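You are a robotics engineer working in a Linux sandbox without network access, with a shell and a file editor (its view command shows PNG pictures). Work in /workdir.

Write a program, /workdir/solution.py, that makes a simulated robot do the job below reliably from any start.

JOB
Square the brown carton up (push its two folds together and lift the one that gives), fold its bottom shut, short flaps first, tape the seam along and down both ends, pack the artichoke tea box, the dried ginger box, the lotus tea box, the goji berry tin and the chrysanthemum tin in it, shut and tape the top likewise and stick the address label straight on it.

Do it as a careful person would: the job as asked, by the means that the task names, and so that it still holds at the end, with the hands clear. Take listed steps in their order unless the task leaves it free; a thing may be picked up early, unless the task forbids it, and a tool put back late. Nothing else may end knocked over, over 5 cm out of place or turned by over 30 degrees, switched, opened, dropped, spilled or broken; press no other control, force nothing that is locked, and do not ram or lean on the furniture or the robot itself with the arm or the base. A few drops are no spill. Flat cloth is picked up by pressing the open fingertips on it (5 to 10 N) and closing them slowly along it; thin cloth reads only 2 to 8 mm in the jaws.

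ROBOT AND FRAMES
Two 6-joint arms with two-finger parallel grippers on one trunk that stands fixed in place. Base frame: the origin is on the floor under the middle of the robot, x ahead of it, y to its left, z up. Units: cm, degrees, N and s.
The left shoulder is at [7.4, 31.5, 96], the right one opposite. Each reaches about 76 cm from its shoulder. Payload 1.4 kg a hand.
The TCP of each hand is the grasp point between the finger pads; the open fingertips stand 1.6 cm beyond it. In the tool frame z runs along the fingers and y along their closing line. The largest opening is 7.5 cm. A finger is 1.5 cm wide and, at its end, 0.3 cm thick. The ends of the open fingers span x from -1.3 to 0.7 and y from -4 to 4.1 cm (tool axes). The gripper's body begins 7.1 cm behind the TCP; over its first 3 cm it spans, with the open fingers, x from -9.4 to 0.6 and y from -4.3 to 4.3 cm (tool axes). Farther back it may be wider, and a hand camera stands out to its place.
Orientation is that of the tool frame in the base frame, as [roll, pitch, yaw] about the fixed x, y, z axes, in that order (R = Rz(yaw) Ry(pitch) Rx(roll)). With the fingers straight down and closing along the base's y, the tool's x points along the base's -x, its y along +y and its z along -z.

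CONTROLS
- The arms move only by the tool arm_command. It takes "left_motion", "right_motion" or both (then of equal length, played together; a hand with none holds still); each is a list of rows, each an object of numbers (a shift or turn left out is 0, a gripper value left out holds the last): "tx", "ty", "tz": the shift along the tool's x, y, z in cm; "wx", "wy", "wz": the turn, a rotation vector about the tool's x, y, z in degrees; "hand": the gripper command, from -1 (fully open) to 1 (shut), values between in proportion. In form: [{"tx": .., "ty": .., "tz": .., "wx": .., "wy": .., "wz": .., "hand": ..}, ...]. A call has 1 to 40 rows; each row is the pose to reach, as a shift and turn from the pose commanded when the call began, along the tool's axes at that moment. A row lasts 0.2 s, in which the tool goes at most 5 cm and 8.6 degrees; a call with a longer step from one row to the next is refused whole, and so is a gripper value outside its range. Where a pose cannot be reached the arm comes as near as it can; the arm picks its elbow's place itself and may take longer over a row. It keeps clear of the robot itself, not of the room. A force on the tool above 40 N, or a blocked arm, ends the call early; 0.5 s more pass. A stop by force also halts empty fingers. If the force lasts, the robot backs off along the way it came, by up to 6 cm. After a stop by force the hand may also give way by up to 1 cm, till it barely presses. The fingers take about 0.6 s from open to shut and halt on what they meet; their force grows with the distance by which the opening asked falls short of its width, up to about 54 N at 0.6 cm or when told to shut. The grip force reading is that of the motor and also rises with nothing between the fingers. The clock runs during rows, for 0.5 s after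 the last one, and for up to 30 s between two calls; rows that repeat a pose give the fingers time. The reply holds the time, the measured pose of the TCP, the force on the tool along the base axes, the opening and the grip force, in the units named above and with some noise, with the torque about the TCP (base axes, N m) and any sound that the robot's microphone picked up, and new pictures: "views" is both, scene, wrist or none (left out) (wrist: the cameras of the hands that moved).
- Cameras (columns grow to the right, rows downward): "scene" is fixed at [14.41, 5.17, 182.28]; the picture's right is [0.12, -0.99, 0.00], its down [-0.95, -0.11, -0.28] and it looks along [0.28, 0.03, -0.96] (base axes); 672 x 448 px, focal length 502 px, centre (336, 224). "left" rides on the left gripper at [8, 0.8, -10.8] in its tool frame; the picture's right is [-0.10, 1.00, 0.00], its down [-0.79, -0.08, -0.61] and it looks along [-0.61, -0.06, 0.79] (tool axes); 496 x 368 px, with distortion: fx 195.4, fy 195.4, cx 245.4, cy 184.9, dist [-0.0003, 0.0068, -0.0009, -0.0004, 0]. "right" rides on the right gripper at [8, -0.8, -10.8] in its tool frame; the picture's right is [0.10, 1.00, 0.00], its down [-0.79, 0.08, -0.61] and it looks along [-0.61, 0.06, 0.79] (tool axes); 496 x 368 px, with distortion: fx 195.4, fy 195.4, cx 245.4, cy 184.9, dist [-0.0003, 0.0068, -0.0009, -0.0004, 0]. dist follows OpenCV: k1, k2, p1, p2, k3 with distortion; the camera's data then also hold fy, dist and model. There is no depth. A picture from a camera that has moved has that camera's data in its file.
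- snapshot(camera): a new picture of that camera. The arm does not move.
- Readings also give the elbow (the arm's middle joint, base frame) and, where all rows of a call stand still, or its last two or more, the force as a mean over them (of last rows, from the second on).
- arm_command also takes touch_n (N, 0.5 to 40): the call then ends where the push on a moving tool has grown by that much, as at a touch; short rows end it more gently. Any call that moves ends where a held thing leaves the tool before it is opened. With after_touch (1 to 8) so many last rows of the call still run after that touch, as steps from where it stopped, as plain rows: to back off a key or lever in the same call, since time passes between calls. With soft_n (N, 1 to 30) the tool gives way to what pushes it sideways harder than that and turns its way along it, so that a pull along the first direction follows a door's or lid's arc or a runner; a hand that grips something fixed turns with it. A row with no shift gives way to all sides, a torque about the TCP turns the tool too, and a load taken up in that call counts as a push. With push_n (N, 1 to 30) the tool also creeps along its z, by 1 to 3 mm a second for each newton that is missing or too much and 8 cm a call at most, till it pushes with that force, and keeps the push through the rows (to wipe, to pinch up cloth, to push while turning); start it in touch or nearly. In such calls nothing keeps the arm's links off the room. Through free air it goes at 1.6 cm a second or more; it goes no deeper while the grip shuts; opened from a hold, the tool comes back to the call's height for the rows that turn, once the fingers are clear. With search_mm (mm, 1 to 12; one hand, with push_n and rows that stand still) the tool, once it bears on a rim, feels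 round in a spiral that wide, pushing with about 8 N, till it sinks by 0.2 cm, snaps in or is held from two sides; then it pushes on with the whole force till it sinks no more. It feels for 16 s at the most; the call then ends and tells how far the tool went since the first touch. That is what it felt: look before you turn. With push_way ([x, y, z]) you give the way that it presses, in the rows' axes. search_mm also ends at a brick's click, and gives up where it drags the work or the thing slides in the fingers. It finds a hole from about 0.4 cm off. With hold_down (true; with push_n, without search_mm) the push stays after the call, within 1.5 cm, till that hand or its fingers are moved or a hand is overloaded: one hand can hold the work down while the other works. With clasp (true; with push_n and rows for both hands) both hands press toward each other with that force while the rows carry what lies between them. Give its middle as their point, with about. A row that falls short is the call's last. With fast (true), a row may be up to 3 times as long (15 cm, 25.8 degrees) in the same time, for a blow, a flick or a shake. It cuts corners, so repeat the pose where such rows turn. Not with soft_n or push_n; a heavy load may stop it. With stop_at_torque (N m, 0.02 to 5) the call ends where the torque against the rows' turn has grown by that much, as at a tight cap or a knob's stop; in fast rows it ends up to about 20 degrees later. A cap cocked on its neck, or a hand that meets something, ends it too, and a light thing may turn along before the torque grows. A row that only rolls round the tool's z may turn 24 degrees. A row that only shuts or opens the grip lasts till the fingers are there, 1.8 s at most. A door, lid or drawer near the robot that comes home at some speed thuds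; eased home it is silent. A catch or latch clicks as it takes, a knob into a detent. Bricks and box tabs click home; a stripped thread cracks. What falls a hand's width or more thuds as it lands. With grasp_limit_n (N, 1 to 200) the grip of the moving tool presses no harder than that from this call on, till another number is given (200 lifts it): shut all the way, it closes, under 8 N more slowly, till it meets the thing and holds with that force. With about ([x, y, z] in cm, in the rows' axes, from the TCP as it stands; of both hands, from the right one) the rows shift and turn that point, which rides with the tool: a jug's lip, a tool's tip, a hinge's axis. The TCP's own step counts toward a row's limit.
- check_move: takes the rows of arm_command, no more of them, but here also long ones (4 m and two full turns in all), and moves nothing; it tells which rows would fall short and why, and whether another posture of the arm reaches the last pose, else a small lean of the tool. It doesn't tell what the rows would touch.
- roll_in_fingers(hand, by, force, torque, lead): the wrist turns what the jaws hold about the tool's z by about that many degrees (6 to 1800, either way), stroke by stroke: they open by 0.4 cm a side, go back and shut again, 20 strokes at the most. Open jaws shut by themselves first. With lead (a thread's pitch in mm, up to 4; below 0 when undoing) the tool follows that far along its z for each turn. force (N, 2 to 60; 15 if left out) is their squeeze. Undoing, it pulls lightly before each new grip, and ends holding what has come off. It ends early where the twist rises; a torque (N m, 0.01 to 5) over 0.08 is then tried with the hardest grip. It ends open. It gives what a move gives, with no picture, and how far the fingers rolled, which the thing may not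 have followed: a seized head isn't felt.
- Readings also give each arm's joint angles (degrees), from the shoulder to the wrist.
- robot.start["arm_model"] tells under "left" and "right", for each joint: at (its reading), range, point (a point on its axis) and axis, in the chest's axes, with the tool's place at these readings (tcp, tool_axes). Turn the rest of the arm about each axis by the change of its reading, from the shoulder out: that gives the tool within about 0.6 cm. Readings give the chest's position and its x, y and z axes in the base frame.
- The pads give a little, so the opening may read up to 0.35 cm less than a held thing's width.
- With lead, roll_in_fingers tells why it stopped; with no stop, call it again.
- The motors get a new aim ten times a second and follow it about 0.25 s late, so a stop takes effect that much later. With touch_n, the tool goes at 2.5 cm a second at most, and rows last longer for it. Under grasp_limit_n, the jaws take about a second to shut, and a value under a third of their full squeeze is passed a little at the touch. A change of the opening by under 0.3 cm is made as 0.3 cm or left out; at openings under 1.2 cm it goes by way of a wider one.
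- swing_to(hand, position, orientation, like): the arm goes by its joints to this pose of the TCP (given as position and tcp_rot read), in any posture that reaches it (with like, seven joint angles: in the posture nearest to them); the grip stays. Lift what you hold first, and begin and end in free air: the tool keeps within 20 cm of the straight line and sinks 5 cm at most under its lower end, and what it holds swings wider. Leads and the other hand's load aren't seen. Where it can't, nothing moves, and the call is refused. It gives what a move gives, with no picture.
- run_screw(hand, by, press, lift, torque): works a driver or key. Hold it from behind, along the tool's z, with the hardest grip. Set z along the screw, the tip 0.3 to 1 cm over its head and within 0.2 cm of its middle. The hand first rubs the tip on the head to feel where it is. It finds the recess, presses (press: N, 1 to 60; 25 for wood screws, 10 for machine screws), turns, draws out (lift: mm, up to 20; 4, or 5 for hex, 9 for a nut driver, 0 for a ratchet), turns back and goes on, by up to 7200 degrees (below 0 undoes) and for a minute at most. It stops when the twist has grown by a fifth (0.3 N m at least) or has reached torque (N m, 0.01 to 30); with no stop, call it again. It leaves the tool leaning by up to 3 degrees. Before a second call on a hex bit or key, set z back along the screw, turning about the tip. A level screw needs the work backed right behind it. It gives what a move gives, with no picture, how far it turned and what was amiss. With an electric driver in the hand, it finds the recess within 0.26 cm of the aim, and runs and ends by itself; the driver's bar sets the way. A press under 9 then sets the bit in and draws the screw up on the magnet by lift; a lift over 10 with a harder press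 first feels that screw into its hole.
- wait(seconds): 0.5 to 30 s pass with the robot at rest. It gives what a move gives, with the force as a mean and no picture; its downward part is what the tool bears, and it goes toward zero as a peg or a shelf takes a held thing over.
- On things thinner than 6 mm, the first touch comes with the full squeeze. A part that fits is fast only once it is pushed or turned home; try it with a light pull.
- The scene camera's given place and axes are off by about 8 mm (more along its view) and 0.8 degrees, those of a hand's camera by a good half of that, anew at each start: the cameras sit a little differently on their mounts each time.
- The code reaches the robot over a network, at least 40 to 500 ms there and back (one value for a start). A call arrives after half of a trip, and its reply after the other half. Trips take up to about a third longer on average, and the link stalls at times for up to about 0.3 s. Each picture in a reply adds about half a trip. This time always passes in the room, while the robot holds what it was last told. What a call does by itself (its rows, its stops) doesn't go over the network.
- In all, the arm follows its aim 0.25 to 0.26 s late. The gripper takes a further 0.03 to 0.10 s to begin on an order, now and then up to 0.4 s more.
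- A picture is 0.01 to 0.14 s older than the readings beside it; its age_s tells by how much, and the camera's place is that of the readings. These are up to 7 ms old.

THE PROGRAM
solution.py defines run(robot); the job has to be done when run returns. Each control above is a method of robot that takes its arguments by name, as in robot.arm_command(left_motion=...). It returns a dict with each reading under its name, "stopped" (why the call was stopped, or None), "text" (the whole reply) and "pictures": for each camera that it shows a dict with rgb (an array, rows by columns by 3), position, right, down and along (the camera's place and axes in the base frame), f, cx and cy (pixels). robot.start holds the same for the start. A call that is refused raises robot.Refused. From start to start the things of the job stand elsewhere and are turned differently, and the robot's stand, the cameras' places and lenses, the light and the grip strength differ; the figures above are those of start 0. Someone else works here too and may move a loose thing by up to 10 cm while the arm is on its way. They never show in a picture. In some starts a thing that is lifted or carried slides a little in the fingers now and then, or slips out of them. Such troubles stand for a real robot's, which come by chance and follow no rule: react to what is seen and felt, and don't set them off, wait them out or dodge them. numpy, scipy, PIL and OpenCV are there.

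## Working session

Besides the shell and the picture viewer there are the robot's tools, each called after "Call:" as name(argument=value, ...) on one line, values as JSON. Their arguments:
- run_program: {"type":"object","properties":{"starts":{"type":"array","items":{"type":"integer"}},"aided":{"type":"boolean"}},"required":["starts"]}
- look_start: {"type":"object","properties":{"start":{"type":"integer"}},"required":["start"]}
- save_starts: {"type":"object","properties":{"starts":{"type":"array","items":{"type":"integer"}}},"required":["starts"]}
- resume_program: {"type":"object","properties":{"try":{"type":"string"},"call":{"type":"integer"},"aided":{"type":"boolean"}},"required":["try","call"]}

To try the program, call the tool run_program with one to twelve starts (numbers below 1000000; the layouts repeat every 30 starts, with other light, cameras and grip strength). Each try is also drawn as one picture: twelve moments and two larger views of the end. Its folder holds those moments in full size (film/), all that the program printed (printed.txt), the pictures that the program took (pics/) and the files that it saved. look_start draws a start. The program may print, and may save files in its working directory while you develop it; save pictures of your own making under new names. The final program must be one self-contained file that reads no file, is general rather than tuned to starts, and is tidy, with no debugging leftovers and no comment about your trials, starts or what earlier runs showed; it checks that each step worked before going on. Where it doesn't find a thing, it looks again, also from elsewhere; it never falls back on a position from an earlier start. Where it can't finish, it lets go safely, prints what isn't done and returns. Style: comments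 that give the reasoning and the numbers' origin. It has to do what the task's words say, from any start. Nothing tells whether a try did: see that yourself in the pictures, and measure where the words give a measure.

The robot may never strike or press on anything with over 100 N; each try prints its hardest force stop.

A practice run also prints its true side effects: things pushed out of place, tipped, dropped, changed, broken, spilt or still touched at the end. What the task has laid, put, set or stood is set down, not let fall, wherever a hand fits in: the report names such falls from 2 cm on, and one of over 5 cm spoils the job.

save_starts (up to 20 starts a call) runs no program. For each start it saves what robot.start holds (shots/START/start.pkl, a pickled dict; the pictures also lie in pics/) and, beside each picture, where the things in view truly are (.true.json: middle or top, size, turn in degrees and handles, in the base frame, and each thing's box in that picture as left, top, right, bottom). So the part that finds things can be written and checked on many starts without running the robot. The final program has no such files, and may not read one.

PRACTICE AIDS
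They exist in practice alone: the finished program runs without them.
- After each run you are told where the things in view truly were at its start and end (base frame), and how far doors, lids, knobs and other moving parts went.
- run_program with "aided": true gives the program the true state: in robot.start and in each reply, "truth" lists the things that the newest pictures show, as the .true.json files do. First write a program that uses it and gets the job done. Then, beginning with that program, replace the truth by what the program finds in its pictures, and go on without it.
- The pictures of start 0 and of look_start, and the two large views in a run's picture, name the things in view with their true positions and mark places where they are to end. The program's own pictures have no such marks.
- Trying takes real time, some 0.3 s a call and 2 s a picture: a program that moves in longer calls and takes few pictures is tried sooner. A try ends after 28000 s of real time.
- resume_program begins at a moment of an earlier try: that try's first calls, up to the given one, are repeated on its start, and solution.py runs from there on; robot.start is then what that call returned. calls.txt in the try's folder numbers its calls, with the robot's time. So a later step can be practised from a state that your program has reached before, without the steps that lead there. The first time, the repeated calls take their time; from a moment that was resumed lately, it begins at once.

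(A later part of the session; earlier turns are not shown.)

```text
truly, at the start (base frame, cm): brown carton middle [48.4, -0.9, 74.2], turned -85.0 degrees; artichoke tea box middle [70.0, 31.5, 76.8], turned -90.0 degrees; brown carton inside top [44.0, -1.3, 81.8], turned -85.0 degrees; dried ginger box middle [62.6, 31.5, 76.8], turned -90.0 degrees; lotus tea box middle [55.2, 31.5, 76.8], turned -90.0 degrees; goji berry tin middle [67.8, 20.7, 76.8], turned -90.0 degrees; chrysanthemum tin middle [57.8, 20.7, 76.8], turned -90.0 degrees; address label middle [56.6, -35.2, 81.5], turned -116.0 degrees; brown carton front bottom flap middle [39.6, -1.7, 74.2], turned to 0.0 degrees (shut 90.0, open 0.0); brown carton left bottom flap middle [39.7, 1.8, 74.8], turned to 0.0 degrees (shut 90.0, open 0.0); red tape gun middle [44.3, 29.0, 76.9], turned -90.0 degrees; brown carton back bottom flap middle [40.9, -16.6, 75.1], turned to 0.0 degrees (shut 90.0, open 0.0); brown carton left wall middle [48.1, 2.6, 74.8], turned to 2.0 degrees (shut 90.0, open 0.0); brown carton back wall middle [49.8, -15.9, 75.1], turned to 178.0 degrees (shut 90.0, open 0.0); brown carton left top flap middle [56.6, 3.3, 74.8], turned to 0.0 degrees (shut 90.0, open 0.0); brown carton front top flap middle [57.3, -0.2, 74.2], turned to 0.0 degrees (shut 90.0, open 0.0)
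truly, at the end (base frame, cm): brown carton middle [49.2, -1.0, 79.2], turned -129.0 degrees; artichoke tea box middle [44.6, 10.4, 76.7], turned 50.0 degrees; brown carton inside top [43.3, 3.8, 74.8], turned -129.0 degrees; dried ginger box middle [43.2, -3.2, 76.7], turned -134.0 degrees; lotus tea box middle [49.8, 6.0, 76.7], turned 54.0 degrees; goji berry tin middle [36.8, -0.1, 76.7], turned -147.0 degrees; chrysanthemum tin middle [40.8, 5.0, 76.4], turned 45.0 degrees; address label middle [56.6, -35.2, 81.5], turned -116.0 degrees; brown carton left top flap middle [50.2, 12.4, 87.7], turned to -1.5 degrees (shut 90.0, open 0.0); brown carton front top flap middle [49.6, -1.3, 88.1], turned to -7.7 degrees (shut 90.0, open 0.0); brown carton back top flap middle [36.9, 8.4, 88.1], turned to -1.3 degrees (shut 90.0, open 0.0); brown carton left wall middle [50.2, 12.3, 79.2], turned to 88.0 degrees (shut 90.0, open 0.0); brown carton right top flap middle [36.0, -5.1, 87.7], turned to -1.5 degrees (shut 90.0, open 0.0); brown carton back wall middle [37.0, 8.3, 79.2], turned to 92.0 degrees (shut 90.0, open 0.0); brown carton left bottom flap middle [47.9, 9.3, 74.6], turned to 89.9 degrees (shut 90.0, open 0.0); brown carton front bottom flap middle [46.3, 1.4, 74.2], turned to 90.2 degrees (shut 90.0, open 0.0)
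truly, parts that move: brown carton front bottom flap turns from 90 (shut) to 0 (open) degrees: 0 at the start, -0.7 to 90.3 on the way, 90.2 at the end; brown carton left bottom flap turns from 90 (shut) to 0 (open) degrees: 0 at the start, 0 to 123.7 on the way, 89.9 at the end; brown carton back bottom flap turns from 90 (shut) to 0 (open) degrees: 0 at the start, -21.1 to 90.3 on the way, 90.2 at the end; brown carton left wall turns from 90 (shut) to 0 (open) degrees: 2 at the start, 2 to 94.4 on the way, 88 at the end; brown carton back wall turns from 90 (shut) to 0 (open) degrees: 178 at the start, 45 to 178 on the way, 92 at the end; brown carton left top flap turns from 90 (shut) to 0 (open) degrees: 0 at the start, -2.7 to 0.8 on the way, -1.5 at the end; brown carton front top flap turns from 90 (shut) to 0 (open) degrees: 0 at the start, -16.2 to 4.9 on the way, -7.7 at the end; brown carton right bottom flap turns from 90 (shut) to 0 (open) degrees: -0 at the start, -0.1 to 133.4 on the way, 89.9 at the end

start 480: the program ran to its end; ended at 586 s after 349 calls; force stops 0; side effects: none; picture: runs/063_start480/film.png
truly, at the start (base frame, cm): brown carton middle [44.8, 3.5, 74.2], turned -79.0 degrees; artichoke tea box middle [65.2, 36.2, 76.8], turned -91.0 degrees; brown carton inside top [40.4, 2.6, 81.8], turned -79.0 degrees; dried ginger box middle [57.8, 36.2, 76.8], turned -91.0 degrees; lotus tea box middle [50.4, 36.3, 76.8], turned -91.0 degrees; goji berry tin middle [62.9, 25.4, 76.8], turned -91.0 degrees; chrysanthemum tin middle [52.9, 25.5, 76.8], turned -91.0 degrees; address label middle [55.8, -31.3, 81.5], turned -77.0 degrees; brown carton front bottom flap middle [36.1, 1.7, 74.2], turned to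 0.0 degrees (shut 90.0, open 0.0); brown carton left bottom flap middle [35.8, 5.2, 74.8], turned to 0.0 degrees (shut 90.0, open 0.0); brown carton back bottom flap middle [39.0, -13.0, 75.1], turned to 0.0 degrees (shut 90.0, open 0.0); red tape gun middle [39.3, 34.0, 76.9], turned -90.0 degrees; brown carton left wall middle [44.1, 6.9, 74.8], turned to 2.0 degrees (shut 90.0, open 0.0); brown carton back wall middle [47.8, -11.2, 75.1], turned to 178.0 degrees (shut 90.0, open 0.0); brown carton left top flap middle [52.4, 8.6, 74.8], turned to 0.0 degrees (shut 90.0, open 0.0); brown carton front top flap middle [53.5, 5.2, 74.2], turned to 0.0 degrees (shut 90.0, open 0.0)
truly, at the end (base frame, cm): brown carton middle [47.3, 2.7, 79.2], turned -122.0 degrees; artichoke tea box middle [41.5, 13.5, 76.7], turned -118.0 degrees; dried ginger box middle [41.6, -0.7, 76.7], turned 55.0 degrees; lotus tea box middle [47.0, 9.7, 76.7], turned 60.0 degrees; goji berry tin middle [35.1, 2.7, 76.7], turned 153.0 degrees; address label middle [55.8, -31.3, 81.5], turned -77.0 degrees; brown carton left top flap middle [46.7, 16.3, 87.7], turned to -1.3 degrees (shut 90.0, open 0.0); brown carton front top flap middle [47.7, 2.4, 88.1], turned to -8.3 degrees (shut 90.0, open 0.0); brown carton back top flap middle [34.1, 10.8, 88.1], turned to -0.8 degrees (shut 90.0, open 0.0); brown carton left wall middle [46.6, 16.2, 79.2], turned to 89.5 degrees (shut 90.0, open 0.0); brown carton right top flap middle [34.8, -2.9, 87.7], turned to -1.5 degrees (shut 90.0, open 0.0); brown carton back wall middle [34.2, 10.7, 79.2], turned to 90.5 degrees (shut 90.0, open 0.0); brown carton left bottom flap middle [44.6, 13.0, 74.6], turned to 89.9 degrees (shut 90.0, open 0.0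); brown carton front bottom flap middle [44.0, 4.7, 74.2], turned to 90.2 degrees (shut 90.0, open 0.0); brown carton back bottom flap middle [37.4, 8.7, 74.2], turned to 90.2 degrees (shut 90.0, open 0.0); brown carton right wall middle [34.8, -2.8, 79.2], turned to 89.5 degrees (shut 90.0, open 0.0)
truly, parts that move: brown carton front bottom flap turns from 90 (shut) to 0 (open) degrees: 0 at the start, -0.1 to 90.3 on the way, 90.2 at the end; brown carton left bottom flap turns from 90 (shut) to 0 (open) degrees: 0 at the start, 0 to 126.7 on the way, 89.9 at the end; brown carton back bottom flap turns from 90 (shut) to 0 (open) degrees: 0 at the start, -21.5 to 90.3 on the way, 90.2 at the end; brown carton left wall turns from 90 (shut) to 0 (open) degrees: 2 at the start, 2 to 119.9 on the way, 89.5 at the end; brown carton back wall turns from 90 (shut) to 0 (open) degrees: 178 at the start, 45 to 178 on the way, 90.5 at the end; brown carton left top flap turns from 90 (shut) to 0 (open) degrees: 0 at the start, -1.3 to 2.1 on the way, -1.3 at the end; brown carton front top flap turns from 90 (shut) to 0 (open) degrees: 0 at the start, -17.7 to 4.3 on the way, -8.3 at the end; brown carton right bottom flap turns from 90 (shut) to 0 (open) degrees: -0 at the start, -0 to 132.7 on the way, 89.9 at the end

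start 494: the program ran to its end; ended at 604 s after 345 calls; force stops 0; side effects: none; picture: runs/063_start494/film.png
truly, at the start (base frame, cm): brown carton middle [41.4, 4.5, 74.2], turned -88.0 degrees; artichoke tea box middle [65.0, 36.5, 76.8], turned -90.0 degrees; brown carton inside top [36.9, 4.4, 81.8], turned -88.0 degrees; dried ginger box middle [57.6, 36.5, 76.8], turned -90.0 degrees; lotus tea box middle [50.2, 36.5, 76.8], turned -90.0 degrees; goji berry tin middle [62.8, 25.7, 76.8], turned -90.0 degrees; chrysanthemum tin middle [52.8, 25.7, 76.8], turned -90.0 degrees; address label middle [55.2, -31.3, 81.5], turned -78.0 degrees; red tape gun middle [39.3, 34.0, 76.9], turned -90.0 degrees; brown carton back bottom flap middle [33.1, -10.8, 75.1], turned to 0.0 degrees (shut 90.0, open 0.0); brown carton front bottom flap middle [32.5, 4.2, 74.2], turned to 0.0 degrees (shut 90.0, open 0.0); brown carton left bottom flap middle [32.8, 7.7, 74.8], turned to 0.0 degrees (shut 90.0, open 0.0); brown carton back wall middle [42.0, -10.4, 75.1], turned to 178.0 degrees (shut 90.0, open 0.0); brown carton left wall middle [41.3, 8.0, 74.8], turned to 2.0 degrees (shut 90.0, open 0.0); brown carton back top flap middle [50.8, -10.1, 75.1], turned to 0.0 degrees (shut 90.0, open 0.0); brown carton front top flap middle [50.3, 4.9, 74.2], turned to 0.0 degrees (shut 90.0, open 0.0)
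truly, at the end (base frame, cm): brown carton middle [47.7, 3.1, 79.2], turned -121.0 degrees; artichoke tea box middle [41.6, 13.9, 76.7], turned -122.0 degrees; brown carton inside top [41.1, 7.1, 74.8], turned -121.0 degrees; dried ginger box middle [41.5, -0.9, 76.7], turned 54.0 degrees; lotus tea box middle [47.3, 10.1, 76.7], turned -120.0 degrees; goji berry tin middle [35.2, 2.5, 76.7], turned 143.0 degrees; chrysanthemum tin middle [38.5, 7.9, 76.4], turned 39.0 degrees; address label middle [55.2, -31.3, 81.5], turned -78.0 degrees; brown carton left top flap middle [46.8, 16.5, 87.7], turned to -1.5 degrees (shut 90.0, open 0.0); brown carton front top flap middle [48.1, 2.8, 88.1], turned to -8.4 degrees (shut 90.0, open 0.0); brown carton back top flap middle [34.2, 10.7, 88.1], turned to -1.0 degrees (shut 90.0, open 0.0); brown carton left wall middle [46.8, 16.4, 79.2], turned to 88.2 degrees (shut 90.0, open 0.0); brown carton right top flap middle [35.1, -2.8, 87.7], turned to -1.5 degrees (shut 90.0, open 0.0); brown carton back wall middle [34.3, 10.7, 79.2], turned to 91.8 degrees (shut 90.0, open 0.0); brown carton left bottom flap middle [44.9, 13.1, 74.6], turned to 89.9 degrees (shut 90.0, open 0.0); brown carton front bottom flap middle [44.4, 5.1, 74.2], turned to 90.2 degrees (shut 90.0, open 0.0)
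truly, parts that move: brown carton back bottom flap turns from 90 (shut) to 0 (open) degrees: 0 at the start, -21.3 to 90.3 on the way, 90.2 at the end; brown carton front bottom flap turns from 90 (shut) to 0 (open) degrees: 0 at the start, -1.2 to 90.3 on the way, 90.2 at the end; brown carton left bottom flap turns from 90 (shut) to 0 (open) degrees: 0 at the start, 0 to 128 on the way, 89.9 at the end; brown carton back wall turns from 90 (shut) to 0 (open) degrees: 178 at the start, 45 to 178 on the way, 91.8 at the end; brown carton left wall turns from 90 (shut) to 0 (open) degrees: 2 at the start, 2 to 109.8 on the way, 88.2 at the end; brown carton back top flap turns from 90 (shut) to 0 (open) degrees: 0 at the start, -1 to 1.8 on the way, -1 at the end; brown carton front top flap turns from 90 (shut) to 0 (open) degrees: 0 at the start, -16.9 to 3.4 on the way, -8.4 at the end; brown carton right bottom flap turns from 90 (shut) to 0 (open) degrees: -0 at the start, -0 to 129.4 on the way, 89.9 at the end

start 499: the program ran to its end; ended at 513 s after 332 calls; force stops 0; side effects: none; picture: runs/063_start499/film.png
truly, at the start (base frame, cm): brown carton middle [41.6, -0.1, 74.2], turned -81.0 degrees; artichoke tea box middle [65.1, 30.6, 76.8], turned -88.0 degrees; brown carton inside top [37.2, -0.7, 81.8], turned -81.0 degrees; dried ginger box middle [57.7, 30.4, 76.8], turned -88.0 degrees; lotus tea box middle [50.4, 30.1, 76.8], turned -88.0 degrees; goji berry tin middle [63.3, 19.8, 76.8], turned -88.0 degrees; chrysanthemum tin middle [53.3, 19.4, 76.8], turned -88.0 degrees; address label middle [52.9, -33.4, 81.5], turned -113.0 degrees; brown carton right bottom flap middle [36.1, -19.6, 74.4], turned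 to -0.0 degrees (shut 90.0, open 0.0); label feeder middle [55.3, -34.5, 77.7], turned -113.0 degrees; brown carton back bottom flap middle [35.1, -16.2, 75.1], turned to 0.0 degrees (shut 90.0, open 0.0); red tape gun middle [38.8, 30.2, 76.9], turned -91.0 degrees; brown carton back wall middle [43.9, -14.9, 75.1], turned to 178.0 degrees (shut 90.0, open 0.0); brown carton back top flap middle [52.7, -13.5, 75.1], turned to 0.0 degrees (shut 90.0, open 0.0)
truly, at the end (base frame, cm): brown carton middle [45.5, -1.4, 79.2], turned -126.0 degrees; artichoke tea box middle [40.9, 10.0, 76.7], turned 57.0 degrees; dried ginger box middle [39.2, -4.9, 76.7], turned -131.0 degrees; lotus tea box middle [45.8, 5.5, 76.7], turned 56.0 degrees; address label middle [52.9, -33.4, 81.5], turned -113.0 degrees; brown carton left top flap middle [45.7, 12.0, 87.7], turned to -1.4 degrees (shut 90.0, open 0.0); brown carton front top flap middle [45.9, -1.8, 88.1], turned to -8.5 degrees (shut 90.0, open 0.0); brown carton back top flap middle [32.6, 7.1, 88.1], turned to -0.6 degrees (shut 90.0, open 0.0); brown carton left wall middle [45.6, 11.9, 79.2], turned to 87.4 degrees (shut 90.0, open 0.0); brown carton right top flap middle [32.5, -6.3, 87.7], turned to -1.4 degrees (shut 90.0, open 0.0); brown carton back wall middle [32.7, 7.0, 79.2], turned to 92.6 degrees (shut 90.0, open 0.0); brown carton left bottom flap middle [43.5, 8.7, 74.6], turned to 89.9 degrees (shut 90.0, open 0.0); brown carton front bottom flap middle [42.4, 0.8, 74.2], turned to 90.2 degrees (shut 90.0, open 0.0); brown carton back bottom flap middle [35.8, 4.8, 74.2], turned to 90.2 degrees (shut 90.0, open 0.0); brown carton right wall middle [32.5, -6.3, 79.2], turned to 87.4 degrees (shut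 90.0, open 0.0); red tape gun middle [38.1, 29.7, 76.9], turned -93.0 degrees
truly, parts that move: brown carton right bottom flap turns from 90 (shut) to 0 (open) degrees: -0 at the start, -0 to 131 on the way, 89.9 at the end; brown carton back bottom flap turns from 90 (shut) to 0 (open) degrees: 0 at the start, -23.7 to 90.3 on the way, 90.2 at the end; brown carton back wall turns from 90 (shut) to 0 (open) degrees: 178 at the start, 45 to 178 on the way, 92.6 at the end; brown carton back top flap turns from 90 (shut) to 0 (open) degrees: 0 at the start, -0.6 to 4.3 on the way, -0.6 at the end; brown carton front bottom flap turns from 90 (shut) to 0 (open) degrees: 0 at the start, 0 to 90.3 on the way, 90.2 at the end; brown carton right wall turns from 90 (shut) to 0 (open) degrees: 2 at the start, 2 to 135 on the way, 87.4 at the end; brown carton left wall turns from 90 (shut) to 0 (open) degrees: 2 at the start, 2 to 110.9 on the way, 87.4 at the end; brown carton left top flap turns from 90 (shut) to 0 (open) degrees: 0 at the start, -1.4 to 3.7 on the way, -1.4 at the end

start 508: the program ran to its end; ended at 592 s after 340 calls; force stops 0; side effects: none; picture: runs/063_start508/film.png
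truly, at the start (base frame, cm): brown carton middle [46.8, 1.0, 74.2], turned -90.0 degrees; artichoke tea box middle [65.0, 31.5, 76.8], turned -90.0 degrees; brown carton inside top [42.3, 1.0, 81.8], turned -90.0 degrees; dried ginger box middle [57.6, 31.5, 76.8], turned -90.0 degrees; lotus tea box middle [50.2, 31.5, 76.8], turned -90.0 degrees; goji berry tin middle [62.8, 20.7, 76.8], turned -90.0 degrees; chrysanthemum tin middle [52.8, 20.7, 76.8], turned -90.0 degrees; address label middle [57.7, -31.5, 81.5], turned -90.0 degrees; brown carton back bottom flap middle [37.9, -14.0, 75.1], turned to 0.0 degrees (shut 90.0, open 0.0); brown carton front bottom flap middle [37.9, 1.0, 74.2], turned to 0.0 degrees (shut 90.0, open 0.0); brown carton back wall middle [46.8, -14.0, 75.1], turned to 178.0 degrees (shut 90.0, open 0.0); brown carton left bottom flap middle [38.3, 4.5, 74.8], turned to 0.0 degrees (shut 90.0, open 0.0); brown carton left wall middle [46.8, 4.5, 74.8], turned to 2.0 degrees (shut 90.0, open 0.0); brown carton back top flap middle [55.7, -14.0, 75.1], turned to 0.0 degrees (shut 90.0, open 0.0); brown carton front top flap middle [55.7, 1.0, 74.2], turned to 0.0 degrees (shut 90.0, open 0.0); brown carton left top flap middle [55.3, 4.5, 74.8], turned to 0.0 degrees (shut 90.0, open 0.0)
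truly, at the end (base frame, cm): brown carton middle [46.4, -2.0, 79.2], turned -124.0 degrees; artichoke tea box middle [40.8, 8.9, 76.7], turned -120.0 degrees; brown carton inside top [40.0, 2.3, 74.8], turned -124.0 degrees; dried ginger box middle [40.7, -5.3, 76.7], turned 50.0 degrees; lotus tea box middle [46.2, 4.9, 76.7], turned 58.0 degrees; chrysanthemum tin middle [37.3, 3.1, 76.4], turned -95.0 degrees; address label middle [57.7, -31.5, 81.5], turned -90.0 degrees; brown carton left top flap middle [46.2, 11.6, 87.7], turned to -1.3 degrees (shut 90.0, open 0.0); brown carton front top flap middle [46.8, -2.3, 88.1], turned to -8.5 degrees (shut 90.0, open 0.0); brown carton back top flap middle [33.5, 6.5, 88.1], turned to -0.5 degrees (shut 90.0, open 0.0); brown carton left wall middle [46.2, 11.5, 79.2], turned to 89.4 degrees (shut 90.0, open 0.0); brown carton right top flap middle [33.7, -7.1, 87.7], turned to -1.5 degrees (shut 90.0, open 0.0); brown carton back wall middle [33.5, 6.5, 79.2], turned to 90.6 degrees (shut 90.0, open 0.0); brown carton left bottom flap middle [44.1, 8.3, 74.6], turned to 89.9 degrees (shut 90.0, open 0.0); brown carton front bottom flap middle [43.2, 0.1, 74.2], turned to 90.2 degrees (shut 90.0, open 0.0); brown carton back bottom flap middle [36.7, 4.3, 74.2], turned to 90.2 degrees (shut 90.0, open 0.0)
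truly, parts that move: brown carton back bottom flap turns from 90 (shut) to 0 (open) degrees: 0 at the start, -23 to 90.3 on the way, 90.2 at the end; brown carton front bottom flap turns from 90 (shut) to 0 (open) degrees: 0 at the start, 0 to 90.3 on the way, 90.2 at the end; brown carton back wall turns from 90 (shut) to 0 (open) degrees: 178 at the start, 45 to 178 on the way, 90.6 at the end; brown carton left bottom flap turns from 90 (shut) to 0 (open) degrees: 0 at the start, 0 to 129.7 on the way, 89.9 at the end; brown carton left wall turns from 90 (shut) to 0 (open) degrees: 2 at the start, 2 to 114.5 on the way, 89.4 at the end; brown carton back top flap turns from 90 (shut) to 0 (open) degrees: 0 at the start, -0.5 to 1.6 on the way, -0.5 at the end; brown carton front top flap turns from 90 (shut) to 0 (open) degrees: 0 at the start, -16.7 to 4.1 on the way, -8.5 at the end; brown carton left top flap turns from 90 (shut) to 0 (open) degrees: 0 at the start, -1.3 to 2.2 on the way, -1.3 at the end

start 509: the program ran to its end; ended at 557 s after 348 calls; force stops 0; side effects: none; picture: runs/063_start509/film.png
truly, at the start (base frame, cm): brown carton middle [46.8, 1.0, 74.2], turned -90.0 degrees; artichoke tea box middle [65.0, 31.5, 76.8], turned -90.0 degrees; brown carton inside top [42.3, 1.0, 81.8], turned -90.0 degrees; dried ginger box middle [57.6, 31.5, 76.8], turned -90.0 degrees; lotus tea box middle [50.2, 31.5, 76.8], turned -90.0 degrees; goji berry tin middle [62.8, 20.7, 76.8], turned -90.0 degrees; chrysanthemum tin middle [52.8, 20.7, 76.8], turned -90.0 degrees; address label middle [57.7, -31.5, 81.5], turned -90.0 degrees; brown carton front bottom flap middle [37.9, 1.0, 74.2], turned to 0.0 degrees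 (shut 90.0, open 0.0); brown carton left bottom flap middle [38.3, 4.5, 74.8], turned to 0.0 degrees (shut 90.0, open 0.0); brown carton back bottom flap middle [37.9, -14.0, 75.1], turned to 0.0 degrees (shut 90.0, open 0.0); brown carton left wall middle [46.8, 4.5, 74.8], turned to 2.0 degrees (shut 90.0, open 0.0); brown carton back wall middle [46.8, -14.0, 75.1], turned to 178.0 degrees (shut 90.0, open 0.0); brown carton left top flap middle [55.3, 4.5, 74.8], turned to 0.0 degrees (shut 90.0, open 0.0); brown carton front top flap middle [55.7, 1.0, 74.2], turned to 0.0 degrees (shut 90.0, open 0.0); red tape gun middle [39.3, 29.0, 76.9], turned -90.0 degrees
truly, at the end (base frame, cm): brown carton middle [47.8, -0.7, 79.2], turned -123.0 degrees; artichoke tea box middle [42.3, 10.5, 76.7], turned 56.0 degrees; brown carton inside top [41.3, 3.4, 74.8], turned -123.0 degrees; dried ginger box middle [42.2, -4.1, 76.7], turned -128.0 degrees; lotus tea box middle [47.5, 6.2, 76.7], turned 59.0 degrees; goji berry tin middle [35.5, -0.7, 76.7], turned -152.0 degrees; chrysanthemum tin middle [38.5, 4.1, 76.4], turned -169.0 degrees; address label middle [57.7, -31.5, 81.5], turned -90.0 degrees; brown carton left top flap middle [47.3, 12.9, 87.7], turned to -1.5 degrees (shut 90.0, open 0.0); brown carton front top flap middle [48.2, -1.0, 88.1], turned to -8.4 degrees (shut 90.0, open 0.0); brown carton back top flap middle [34.7, 7.4, 88.1], turned to -0.9 degrees (shut 90.0, open 0.0); brown carton left wall middle [47.2, 12.8, 79.2], turned to 89.1 degrees (shut 90.0, open 0.0); brown carton right top flap middle [35.2, -6.2, 87.7], turned to -1.5 degrees (shut 90.0, open 0.0); brown carton back wall middle [34.7, 7.4, 79.2], turned to 90.9 degrees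 (shut 90.0, open 0.0); brown carton left bottom flap middle [45.2, 9.6, 74.6], turned to 89.9 degrees (shut 90.0, open 0.0); brown carton front bottom flap middle [44.6, 1.4, 74.2], turned to 90.2 degrees (shut 90.0, open 0.0)
truly, parts that move: brown carton front bottom flap turns from 90 (shut) to 0 (open) degrees: 0 at the start, -0.2 to 90.3 on the way, 90.2 at the end; brown carton left bottom flap turns from 90 (shut) to 0 (open) degrees: 0 at the start, 0 to 126.9 on the way, 89.9 at the end; brown carton back bottom flap turns from 90 (shut) to 0 (open) degrees: 0 at the start, -21.6 to 90.3 on the way, 90.2 at the end; brown carton left wall turns from 90 (shut) to 0 (open) degrees: 2 at the start, 2 to 121.7 on the way, 89.1 at the end; brown carton back wall turns from 90 (shut) to 0 (open) degrees: 178 at the start, 45 to 178 on the way, 90.9 at the end; brown carton left top flap turns from 90 (shut) to 0 (open) degrees: 0 at the start, -1.5 to 1.8 on the way, -1.5 at the end; brown carton front top flap turns from 90 (shut) to 0 (open) degrees: 0 at the start, -17.9 to 1.7 on the way, -8.4 at the end; brown carton right bottom flap turns from 90 (shut) to 0 (open) degrees: -0 at the start, -1.6 to 134.6 on the way, 89.9 at the end

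start 493: the program ran to its end; ended at 565 s after 364 calls; force stops 0; side effects: none; picture: runs/063_start493/film.png
truly, at the start (base frame, cm): brown carton middle [31.6, 4.8, 74.2], turned -83.0 degrees; artichoke tea box middle [55.3, 35.0, 76.8], turned -91.0 degrees; brown carton inside top [27.2, 4.2, 81.8], turned -83.0 degrees; dried ginger box middle [47.9, 35.1, 76.8], turned -91.0 degrees; lotus tea box middle [40.5, 35.2, 76.8], turned -91.0 degrees; goji berry tin middle [52.9, 24.3, 76.8], turned -91.0 degrees; chrysanthemum tin middle [42.9, 24.4, 76.8], turned -91.0 degrees; address label middle [45.8, -30.6, 81.5], turned -83.0 degrees; brown carton front bottom flap middle [22.8, 3.7, 74.2], turned to 0.0 degrees (shut 90.0, open 0.0); brown carton left bottom flap middle [22.7, 7.2, 74.8], turned to 0.0 degrees (shut 90.0, open 0.0); brown carton left wall middle [31.2, 8.3, 74.8], turned to 2.0 degrees (shut 90.0, open 0.0); brown carton back bottom flap middle [24.7, -11.2, 75.1], turned to 0.0 degrees (shut 90.0, open 0.0); brown carton back wall middle [33.5, -10.1, 75.1], turned to 178.0 degrees (shut 90.0, open 0.0); brown carton left top flap middle [39.6, 9.4, 74.8], turned to 0.0 degrees (shut 90.0, open 0.0); brown carton front top flap middle [40.4, 5.9, 74.2], turned to 0.0 degrees (shut 90.0, open 0.0); brown carton back top flap middle [42.3, -8.9, 75.1], turned to 0.0 degrees (shut 90.0, open 0.0)
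truly, at the end (base frame, cm): brown carton middle [43.2, 4.5, 79.2], turned -115.0 degrees; artichoke tea box middle [36.1, 14.8, 76.7], turned -114.0 degrees; brown carton inside top [36.2, 7.7, 74.8], turned -115.0 degrees; dried ginger box middle [37.8, 0.2, 76.7], turned -121.0 degrees; lotus tea box middle [42.0, 11.2, 76.7], turned 65.0 degrees; goji berry tin middle [31.0, 2.8, 76.7], turned 160.0 degrees; chrysanthemum tin middle [33.3, 8.0, 76.4], turned 170.0 degrees; address label middle [45.8, -30.6, 81.5], turned -83.0 degrees; brown carton left top flap middle [40.9, 17.8, 87.7], turned to 0.2 degrees (shut 90.0, open 0.0); brown carton front top flap middle [43.7, 4.2, 88.1], turned to -8.1 degrees (shut 90.0, open 0.0); brown carton back top flap middle [29.3, 10.9, 88.1], turned to 1.1 degrees (shut 90.0, open 0.0); brown carton left wall middle [40.9, 17.8, 79.2], turned to 89.8 degrees (shut 90.0, open 0.0); brown carton right top flap middle [31.4, -2.5, 87.7], turned to -1.5 degrees (shut 90.0, open 0.0); brown carton back wall middle [29.2, 10.9, 79.2], turned to 90.2 degrees (shut 90.0, open 0.0); brown carton left bottom flap middle [39.3, 14.4, 74.6], turned to 89.9 degrees (shut 90.0, open 0.0); brown carton front bottom flap middle [39.7, 6.1, 74.2], turned to 90.2 degrees (shut 90.0, open 0.0)
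truly, parts that move: brown carton front bottom flap turns from 90 (shut) to 0 (open) degrees: 0 at the start, -0.9 to 90.3 on the way, 90.2 at the end; brown carton left bottom flap turns from 90 (shut) to 0 (open) degrees: 0 at the start, 0 to 128.5 on the way, 89.9 at the end; brown carton left wall turns from 90 (shut) to 0 (open) degrees: 2 at the start, 2 to 117.7 on the way, 89.8 at the end; brown carton back bottom flap turns from 90 (shut) to 0 (open) degrees: 0 at the start, -20.9 to 90.3 on the way, 90.2 at the end; brown carton back wall turns from 90 (shut) to 0 (open) degrees: 178 at the start, 45 to 178 on the way, 90.2 at the end; brown carton left top flap turns from 90 (shut) to 0 (open) degrees: 0 at the start, 0 to 4.2 on the way, 0.2 at the end; brown carton front top flap turns from 90 (shut) to 0 (open) degrees: 0 at the start, -18.9 to 3.7 on the way, -8.1 at the end; brown carton back top flap turns from 90 (shut) to 0 (open) degrees: 0 at the start, -0.2 to 2.9 on the way, 1.1 at the end

start 492: the program ran to its end; ended at 501 s after 318 calls; force stops 0; side effects: none; picture: runs/063_start492/film.png
truly, at the start (base frame, cm): brown carton middle [46.8, 1.0, 74.2], turned -90.0 degrees; artichoke tea box middle [65.0, 31.5, 76.8], turned -90.0 degrees; brown carton inside top [42.3, 1.0, 81.8], turned -90.0 degrees; dried ginger box middle [57.6, 31.5, 76.8], turned -90.0 degrees; lotus tea box middle [50.2, 31.5, 76.8], turned -90.0 degrees; goji berry tin middle [62.8, 20.7, 76.8], turned -90.0 degrees; chrysanthemum tin middle [52.8, 20.7, 76.8], turned -90.0 degrees; address label middle [57.5, -30.8, 81.5], turned -84.0 degrees; red tape gun middle [39.3, 29.0, 76.9], turned -90.0 degrees; brown carton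 left bottom flap middle [38.3, 4.6, 74.8], turned to 0.0 degrees (shut 90.0, open 0.0); brown carton right bottom flap middle [38.3, -17.5, 74.4], turned to -0.0 degrees (shut 90.0, open 0.0); brown carton back bottom flap middle [37.9, -14.0, 75.1], turned to 0.0 degrees (shut 90.0, open 0.0); brown carton front bottom flap middle [37.9, 1.0, 74.2], turned to 0.0 degrees (shut 90.0, open 0.0); brown carton left wall middle [46.8, 4.6, 74.8], turned to 2.0 degrees (shut 90.0, open 0.0); brown carton right wall middle [46.8, -17.5, 74.4], turned to 2.0 degrees (shut 90.0, open 0.0); herb order board middle [57.8, 26.5, 74.4], turned -90.0 degrees
truly, at the end (base frame, cm): brown carton middle [46.5, -1.0, 79.2], turned -126.0 degrees; artichoke tea box middle [41.3, 10.4, 76.7], turned -124.0 degrees; dried ginger box middle [40.4, -4.3, 76.7], turned -132.0 degrees; lotus tea box middle [46.4, 5.5, 76.7], turned 56.0 degrees; goji berry tin middle [34.1, -0.6, 76.7], turned -157.0 degrees; chrysanthemum tin middle [37.6, 4.5, 76.4], turned -154.0 degrees; address label middle [57.5, -30.8, 81.5], turned -84.0 degrees; brown carton left top flap middle [46.6, 12.4, 87.7], turned to -1.5 degrees (shut 90.0, open 0.0); brown carton front top flap middle [46.9, -1.3, 88.1], turned to -8.9 degrees (shut 90.0, open 0.0); brown carton back top flap middle [33.6, 7.5, 88.1], turned to -0.9 degrees (shut 90.0, open 0.0); brown carton left wall middle [46.6, 12.3, 79.2], turned to 87.4 degrees (shut 90.0, open 0.0); brown carton right top flap middle [33.5, -5.9, 87.7], turned to -1.5 degrees (shut 90.0, open 0.0); brown carton back wall middle [33.6, 7.5, 79.2], turned to 92.6 degrees (shut 90.0, open 0.0); brown carton left bottom flap middle [44.5, 9.2, 74.6], turned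 to 89.9 degrees (shut 90.0, open 0.0); brown carton front bottom flap middle [43.4, 1.3, 74.2], turned to 90.2 degrees (shut 90.0, open 0.0); brown carton back bottom flap middle [36.7, 5.3, 74.2], turned to 90.2 degrees (shut 90.0, open 0.0)
truly, parts that move: brown carton left bottom flap turns from 90 (shut) to 0 (open) degrees: 0 at the start, 0 to 124.1 on the way, 89.9 at the end; brown carton right bottom flap turns from 90 (shut) to 0 (open) degrees: -0 at the start, -1.2 to 131.6 on the way, 89.9 at the end; brown carton back bottom flap turns from 90 (shut) to 0 (open) degrees: 0 at the start, -21.4 to 90.3 on the way, 90.2 at the end; brown carton front bottom flap turns from 90 (shut) to 0 (open) degrees: 0 at the start, 0 to 90.3 on the way, 90.2 at the end; brown carton left wall turns from 90 (shut) to 0 (open) degrees: 2 at the start, 2 to 114.8 on the way, 87.4 at the end; brown carton right wall turns from 90 (shut) to 0 (open) degrees: 2 at the start, 2 to 135 on the way, 87.4 at the end; brown carton back wall turns from 90 (shut) to 0 (open) degrees: 178 at the start, 45 to 178 on the way, 92.6 at the end; brown carton left top flap turns from 90 (shut) to 0 (open) degrees: 0 at the start, -3.6 to 2 on the way, -1.5 at the end

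start 496: the program ran to its end; ended at 520 s after 317 calls; force stops 0; side effects: none; picture: runs/063_start496/film.png
truly, at the start (base frame, cm): brown carton middle [46.8, 11.0, 74.2], turned -90.0 degrees; artichoke tea box middle [65.0, 41.5, 76.8], turned -90.0 degrees; brown carton inside top [42.3, 11.0, 81.8], turned -90.0 degrees; dried ginger box middle [57.6, 41.5, 76.8], turned -90.0 degrees; lotus tea box middle [50.2, 41.5, 76.8], turned -90.0 degrees; goji berry tin middle [62.8, 30.7, 76.8], turned -90.0 degrees; chrysanthemum tin middle [52.8, 30.7, 76.8], turned -90.0 degrees; address label middle [57.7, -21.5, 81.5], turned -90.0 degrees; red tape gun middle [39.3, 39.0, 76.9], turned -90.0 degrees; brown carton back bottom flap middle [37.9, -4.0, 75.1], turned to 0.0 degrees (shut 90.0, open 0.0); brown carton front bottom flap middle [37.9, 11.0, 74.2], turned to 0.0 degrees (shut 90.0, open 0.0); brown carton left bottom flap middle [38.3, 14.5, 74.8], turned to 0.0 degrees (shut 90.0, open 0.0); brown carton back wall middle [46.8, -4.0, 75.1], turned to 178.0 degrees (shut 90.0, open 0.0); brown carton left wall middle [46.8, 14.5, 74.8], turned to 2.0 degrees (shut 90.0, open 0.0); herb order board middle [57.8, 36.5, 74.4], turned -90.0 degrees; brown carton back top flap middle [55.7, -4.0, 75.1], turned to 0.0 degrees (shut 90.0, open 0.0)
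truly, at the end (base frame, cm): brown carton middle [45.6, 2.8, 79.2], turned -124.0 degrees; artichoke tea box middle [39.9, 13.7, 76.7], turned -127.0 degrees; dried ginger box middle [39.4, -0.5, 76.7], turned 52.0 degrees; lotus tea box middle [45.7, 9.9, 76.7], turned -121.0 degrees; goji berry tin middle [33.3, 3.0, 76.7], turned 120.0 degrees; chrysanthemum tin middle [36.5, 7.8, 76.4], turned 64.0 degrees; address label middle [57.7, -21.5, 81.5], turned -90.0 degrees; brown carton left top flap middle [45.5, 16.3, 87.7], turned to -1.2 degrees (shut 90.0, open 0.0); brown carton front top flap middle [46.1, 2.5, 88.1], turned to -7.9 degrees (shut 90.0, open 0.0); brown carton back top flap middle [32.6, 11.1, 88.1], turned to -0.7 degrees (shut 90.0, open 0.0); brown carton left wall middle [45.5, 16.2, 79.2], turned to 88.0 degrees (shut 90.0, open 0.0); brown carton right top flap middle [32.8, -2.4, 87.7], turned to -1.5 degrees (shut 90.0, open 0.0); brown carton back wall middle [32.7, 11.1, 79.2], turned to 92.0 degrees (shut 90.0, open 0.0); brown carton left bottom flap middle [43.4, 13.0, 74.6], turned to 89.9 degrees (shut 90.0, open 0.0); brown carton front bottom flap middle [42.5, 5.0, 74.2], turned to 90.2 degrees (shut 90.0, open 0.0); brown carton back bottom flap middle [35.8, 8.9, 74.2], turned to 90.2 degrees (shut 90.0, open 0.0)
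truly, parts that move: brown carton back bottom flap turns from 90 (shut) to 0 (open) degrees: 0 at the start, -20.3 to 90.3 on the way, 90.2 at the end; brown carton front bottom flap turns from 90 (shut) to 0 (open) degrees: 0 at the start, -1.5 to 90.3 on the way, 90.2 at the end; brown carton left bottom flap turns from 90 (shut) to 0 (open) degrees: 0 at the start, -0.7 to 128.3 on the way, 89.9 at the end; brown carton back wall turns from 90 (shut) to 0 (open) degrees: 178 at the start, 45 to 178 on the way, 92 at the end; brown carton left wall turns from 90 (shut) to 0 (open) degrees: 2 at the start, 2 to 103.7 on the way, 88 at the end; brown carton back top flap turns from 90 (shut) to 0 (open) degrees: 0 at the start, -0.7 to 2.3 on the way, -0.7 at the end; brown carton left top flap turns from 90 (shut) to 0 (open) degrees: 0 at the start, -1.2 to 3.4 on the way, -1.2 at the end; brown carton right bottom flap turns from 90 (shut) to 0 (open) degrees: -0 at the start, -1.1 to 136.3 on the way, 89.9 at the end
```

```bash
cd /workdir; python3 tmp/q5.py 63 v | head -90; grep -l slid runs/063_*/log.txt; grep -h -i "trouble\|slid\|not done\|isn't" runs/063_*/log.txt | head -30; cat runs/063_*/printed.txt | grep -i -v "^\[" | head -30
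```

```text
69 grips
063_start78 235 chrysanthemum 240 5 excess 0.01 >> 236 stopped in row 4 (left hand
box lean 0 n 23 slips 0 excess mean 0.02 max 0.14
box lean 5 n 6 slips 0 excess mean -0.03 max 0.08
box lean 10 n 3 slips 0 excess mean 0.18 max 0.52
box lean 15 n 4 slips 0 excess mean 0.30 max 0.50
box lean 20 n 6 slips 0 excess mean 0.34 max 0.60
tin lean 0 n 15 slips 0 excess mean -0.16 max -0.10
tin lean 5 n 9 slips 1 excess mean -0.07 max 0.01
tin lean 15 n 3 slips 0 excess mean 0.26 max 0.48
('artichoke', 0) 180/-20:0.4
('artichoke', 12) -20/-15:0.3
('artichoke', 14) -20/-15:0.3
('artichoke', 16) 180/-20:-0.1>-0.1
('artichoke', 18) 20/10:0.0>-0.0 190/10:0.0>-0.0 0/15:0.2>-0.1
('artichoke', 19) 20/20:0.5
('artichoke', 28) 170/-20:0.4
('artichoke', 29) 180/-20:0.6 0/15:0.5>0.2
('dried', 18) 180/20:0.2>-0.0
('goji', 18) 15/-15:0.0>-0.0 300/15:0.3 15/-15:0.5
('lotus', 13) 10/-10:0.5>0.2
runs/063_start468/log.txt
runs/063_start480/log.txt
runs/063_start492/log.txt
runs/063_start493/log.txt
runs/063_start494/log.txt
runs/063_start496/log.txt
runs/063_start498/log.txt
runs/063_start499/log.txt
runs/063_start508/log.txt
runs/063_start509/log.txt
runs/063_start528/log.txt
runs/063_start78/log.txt
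168  see tape g q0.77/112  slid(0.2 -0.0 0.2 -0.0 -0.3 0.2)
178  see tape g q0.75/91  slid(0.2 -0.0 0.3 -0.2 -0.3 0.4)
168  see tape g q0.66/84  slid(0.1 -0.0 0.2 -0.0 -0.3 -0.0)
178  see tape g q0.60/73  slid(0.0 0.1 0.3 -0.0 -0.2 -0.0)
328 slid |l(-0.1 0.0 -0.3) w7.21 D(-0.9 -0.1 -1.4) t90 (-1.5 34.5 2.8) y32 t0 ftf=-8
132  see tape g q0.77/128  slid(-0.1 -0.0 0.1 -0.1 -0.4 0.3)
142  see tape g q0.77/110  slid(-0.2 -0.0 0.2 -0.3 -0.7 0.5)
291 slid |l(-0.3 0.1 -0.3) w7.21 D(-0.9 -0.5 -2.2) t90 (-1.2 33.7 2.8) y15 t0 ftf=-9
193  see tape g q0.64/82  slid(0.0 -0.0 0.0 -0.0 -0.1 -0.0)
203  see tape g q0.59/73  slid(-0.1 0.0 0.2 -0.1 -0.5 0.0)
158  see tape g q0.76/117  slid(0.2 -0.0 0.2 0.0 -0.4 0.3)
168  see tape g q0.71/103  slid(0.2 -0.0 0.3 -0.1 -0.4 0.4)
317 slid |l(-0.2 -0.1 -0.4) w7.20 D(-1.4 1.2 -1.3) t90 (-1.8 35.2 2.8) y14 t0 ftf=-8
146  see tape g q0.82/135  slid(0.2 -0.0 0.1 -0.0 -0.6 0.3)
156  see tape g q0.81/114  slid(0.1 0.0 0.2 -0.2 -0.7 0.5)
TROUBLE cannot find the tape gun
TROUBLE cannot find the tape gun
TROUBLE cannot find the tape gun
TROUBLE cannot find the tape gun
204  see tape g q0.68/94  slid(0.3 0.0 0.2 -0.2 -0.5 -0.0)
214  see tape g q0.63/81  slid(0.3 0.1 0.3 -0.4 -1.1 -0.0)
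145  see tape g q0.67/97  slid(0.1 -0.0 0.2 0.1 -0.8 0.0)
155  see tape g q0.68/97  slid(0.1 -0.0 0.2 -0.0 -1.1 0.2)
305 slid |l(-0.1 -0.3 -0.4) w7.17 D(-1.9 0.4 -0.6) t90 (-2.3 34.2 2.8) y57 t0 ftf=-8
133  see tape g q0.59/72  slid(0.2 0.0 0.1 -0.1 -0.4 0.0)
143  see tape g q0.56/56  slid(-0.1 0.0 0.3 -0.2 -0.9 0.0)
306 slid |l(-0.2 0.0 -0.4) w7.18 D(-1.9 1.5 2.0) t90 (-4.9 36.7 2.8) y29 t0 ftf=-9
158  see tape g q0.74/116  slid(0.2 -0.0 0.1 -0.1 -0.7 0.3)
168  see tape g q0.65/114  slid(0.2 -0.1 0.3 -0.3 -0.8 0.6)
327 slid |l(-0.1 0.2 -0.3) w7.23 D(-0.8 -0.5 -3.0) t90 (9.2 25.8 2.8) y26 t0 ftf=-8
```

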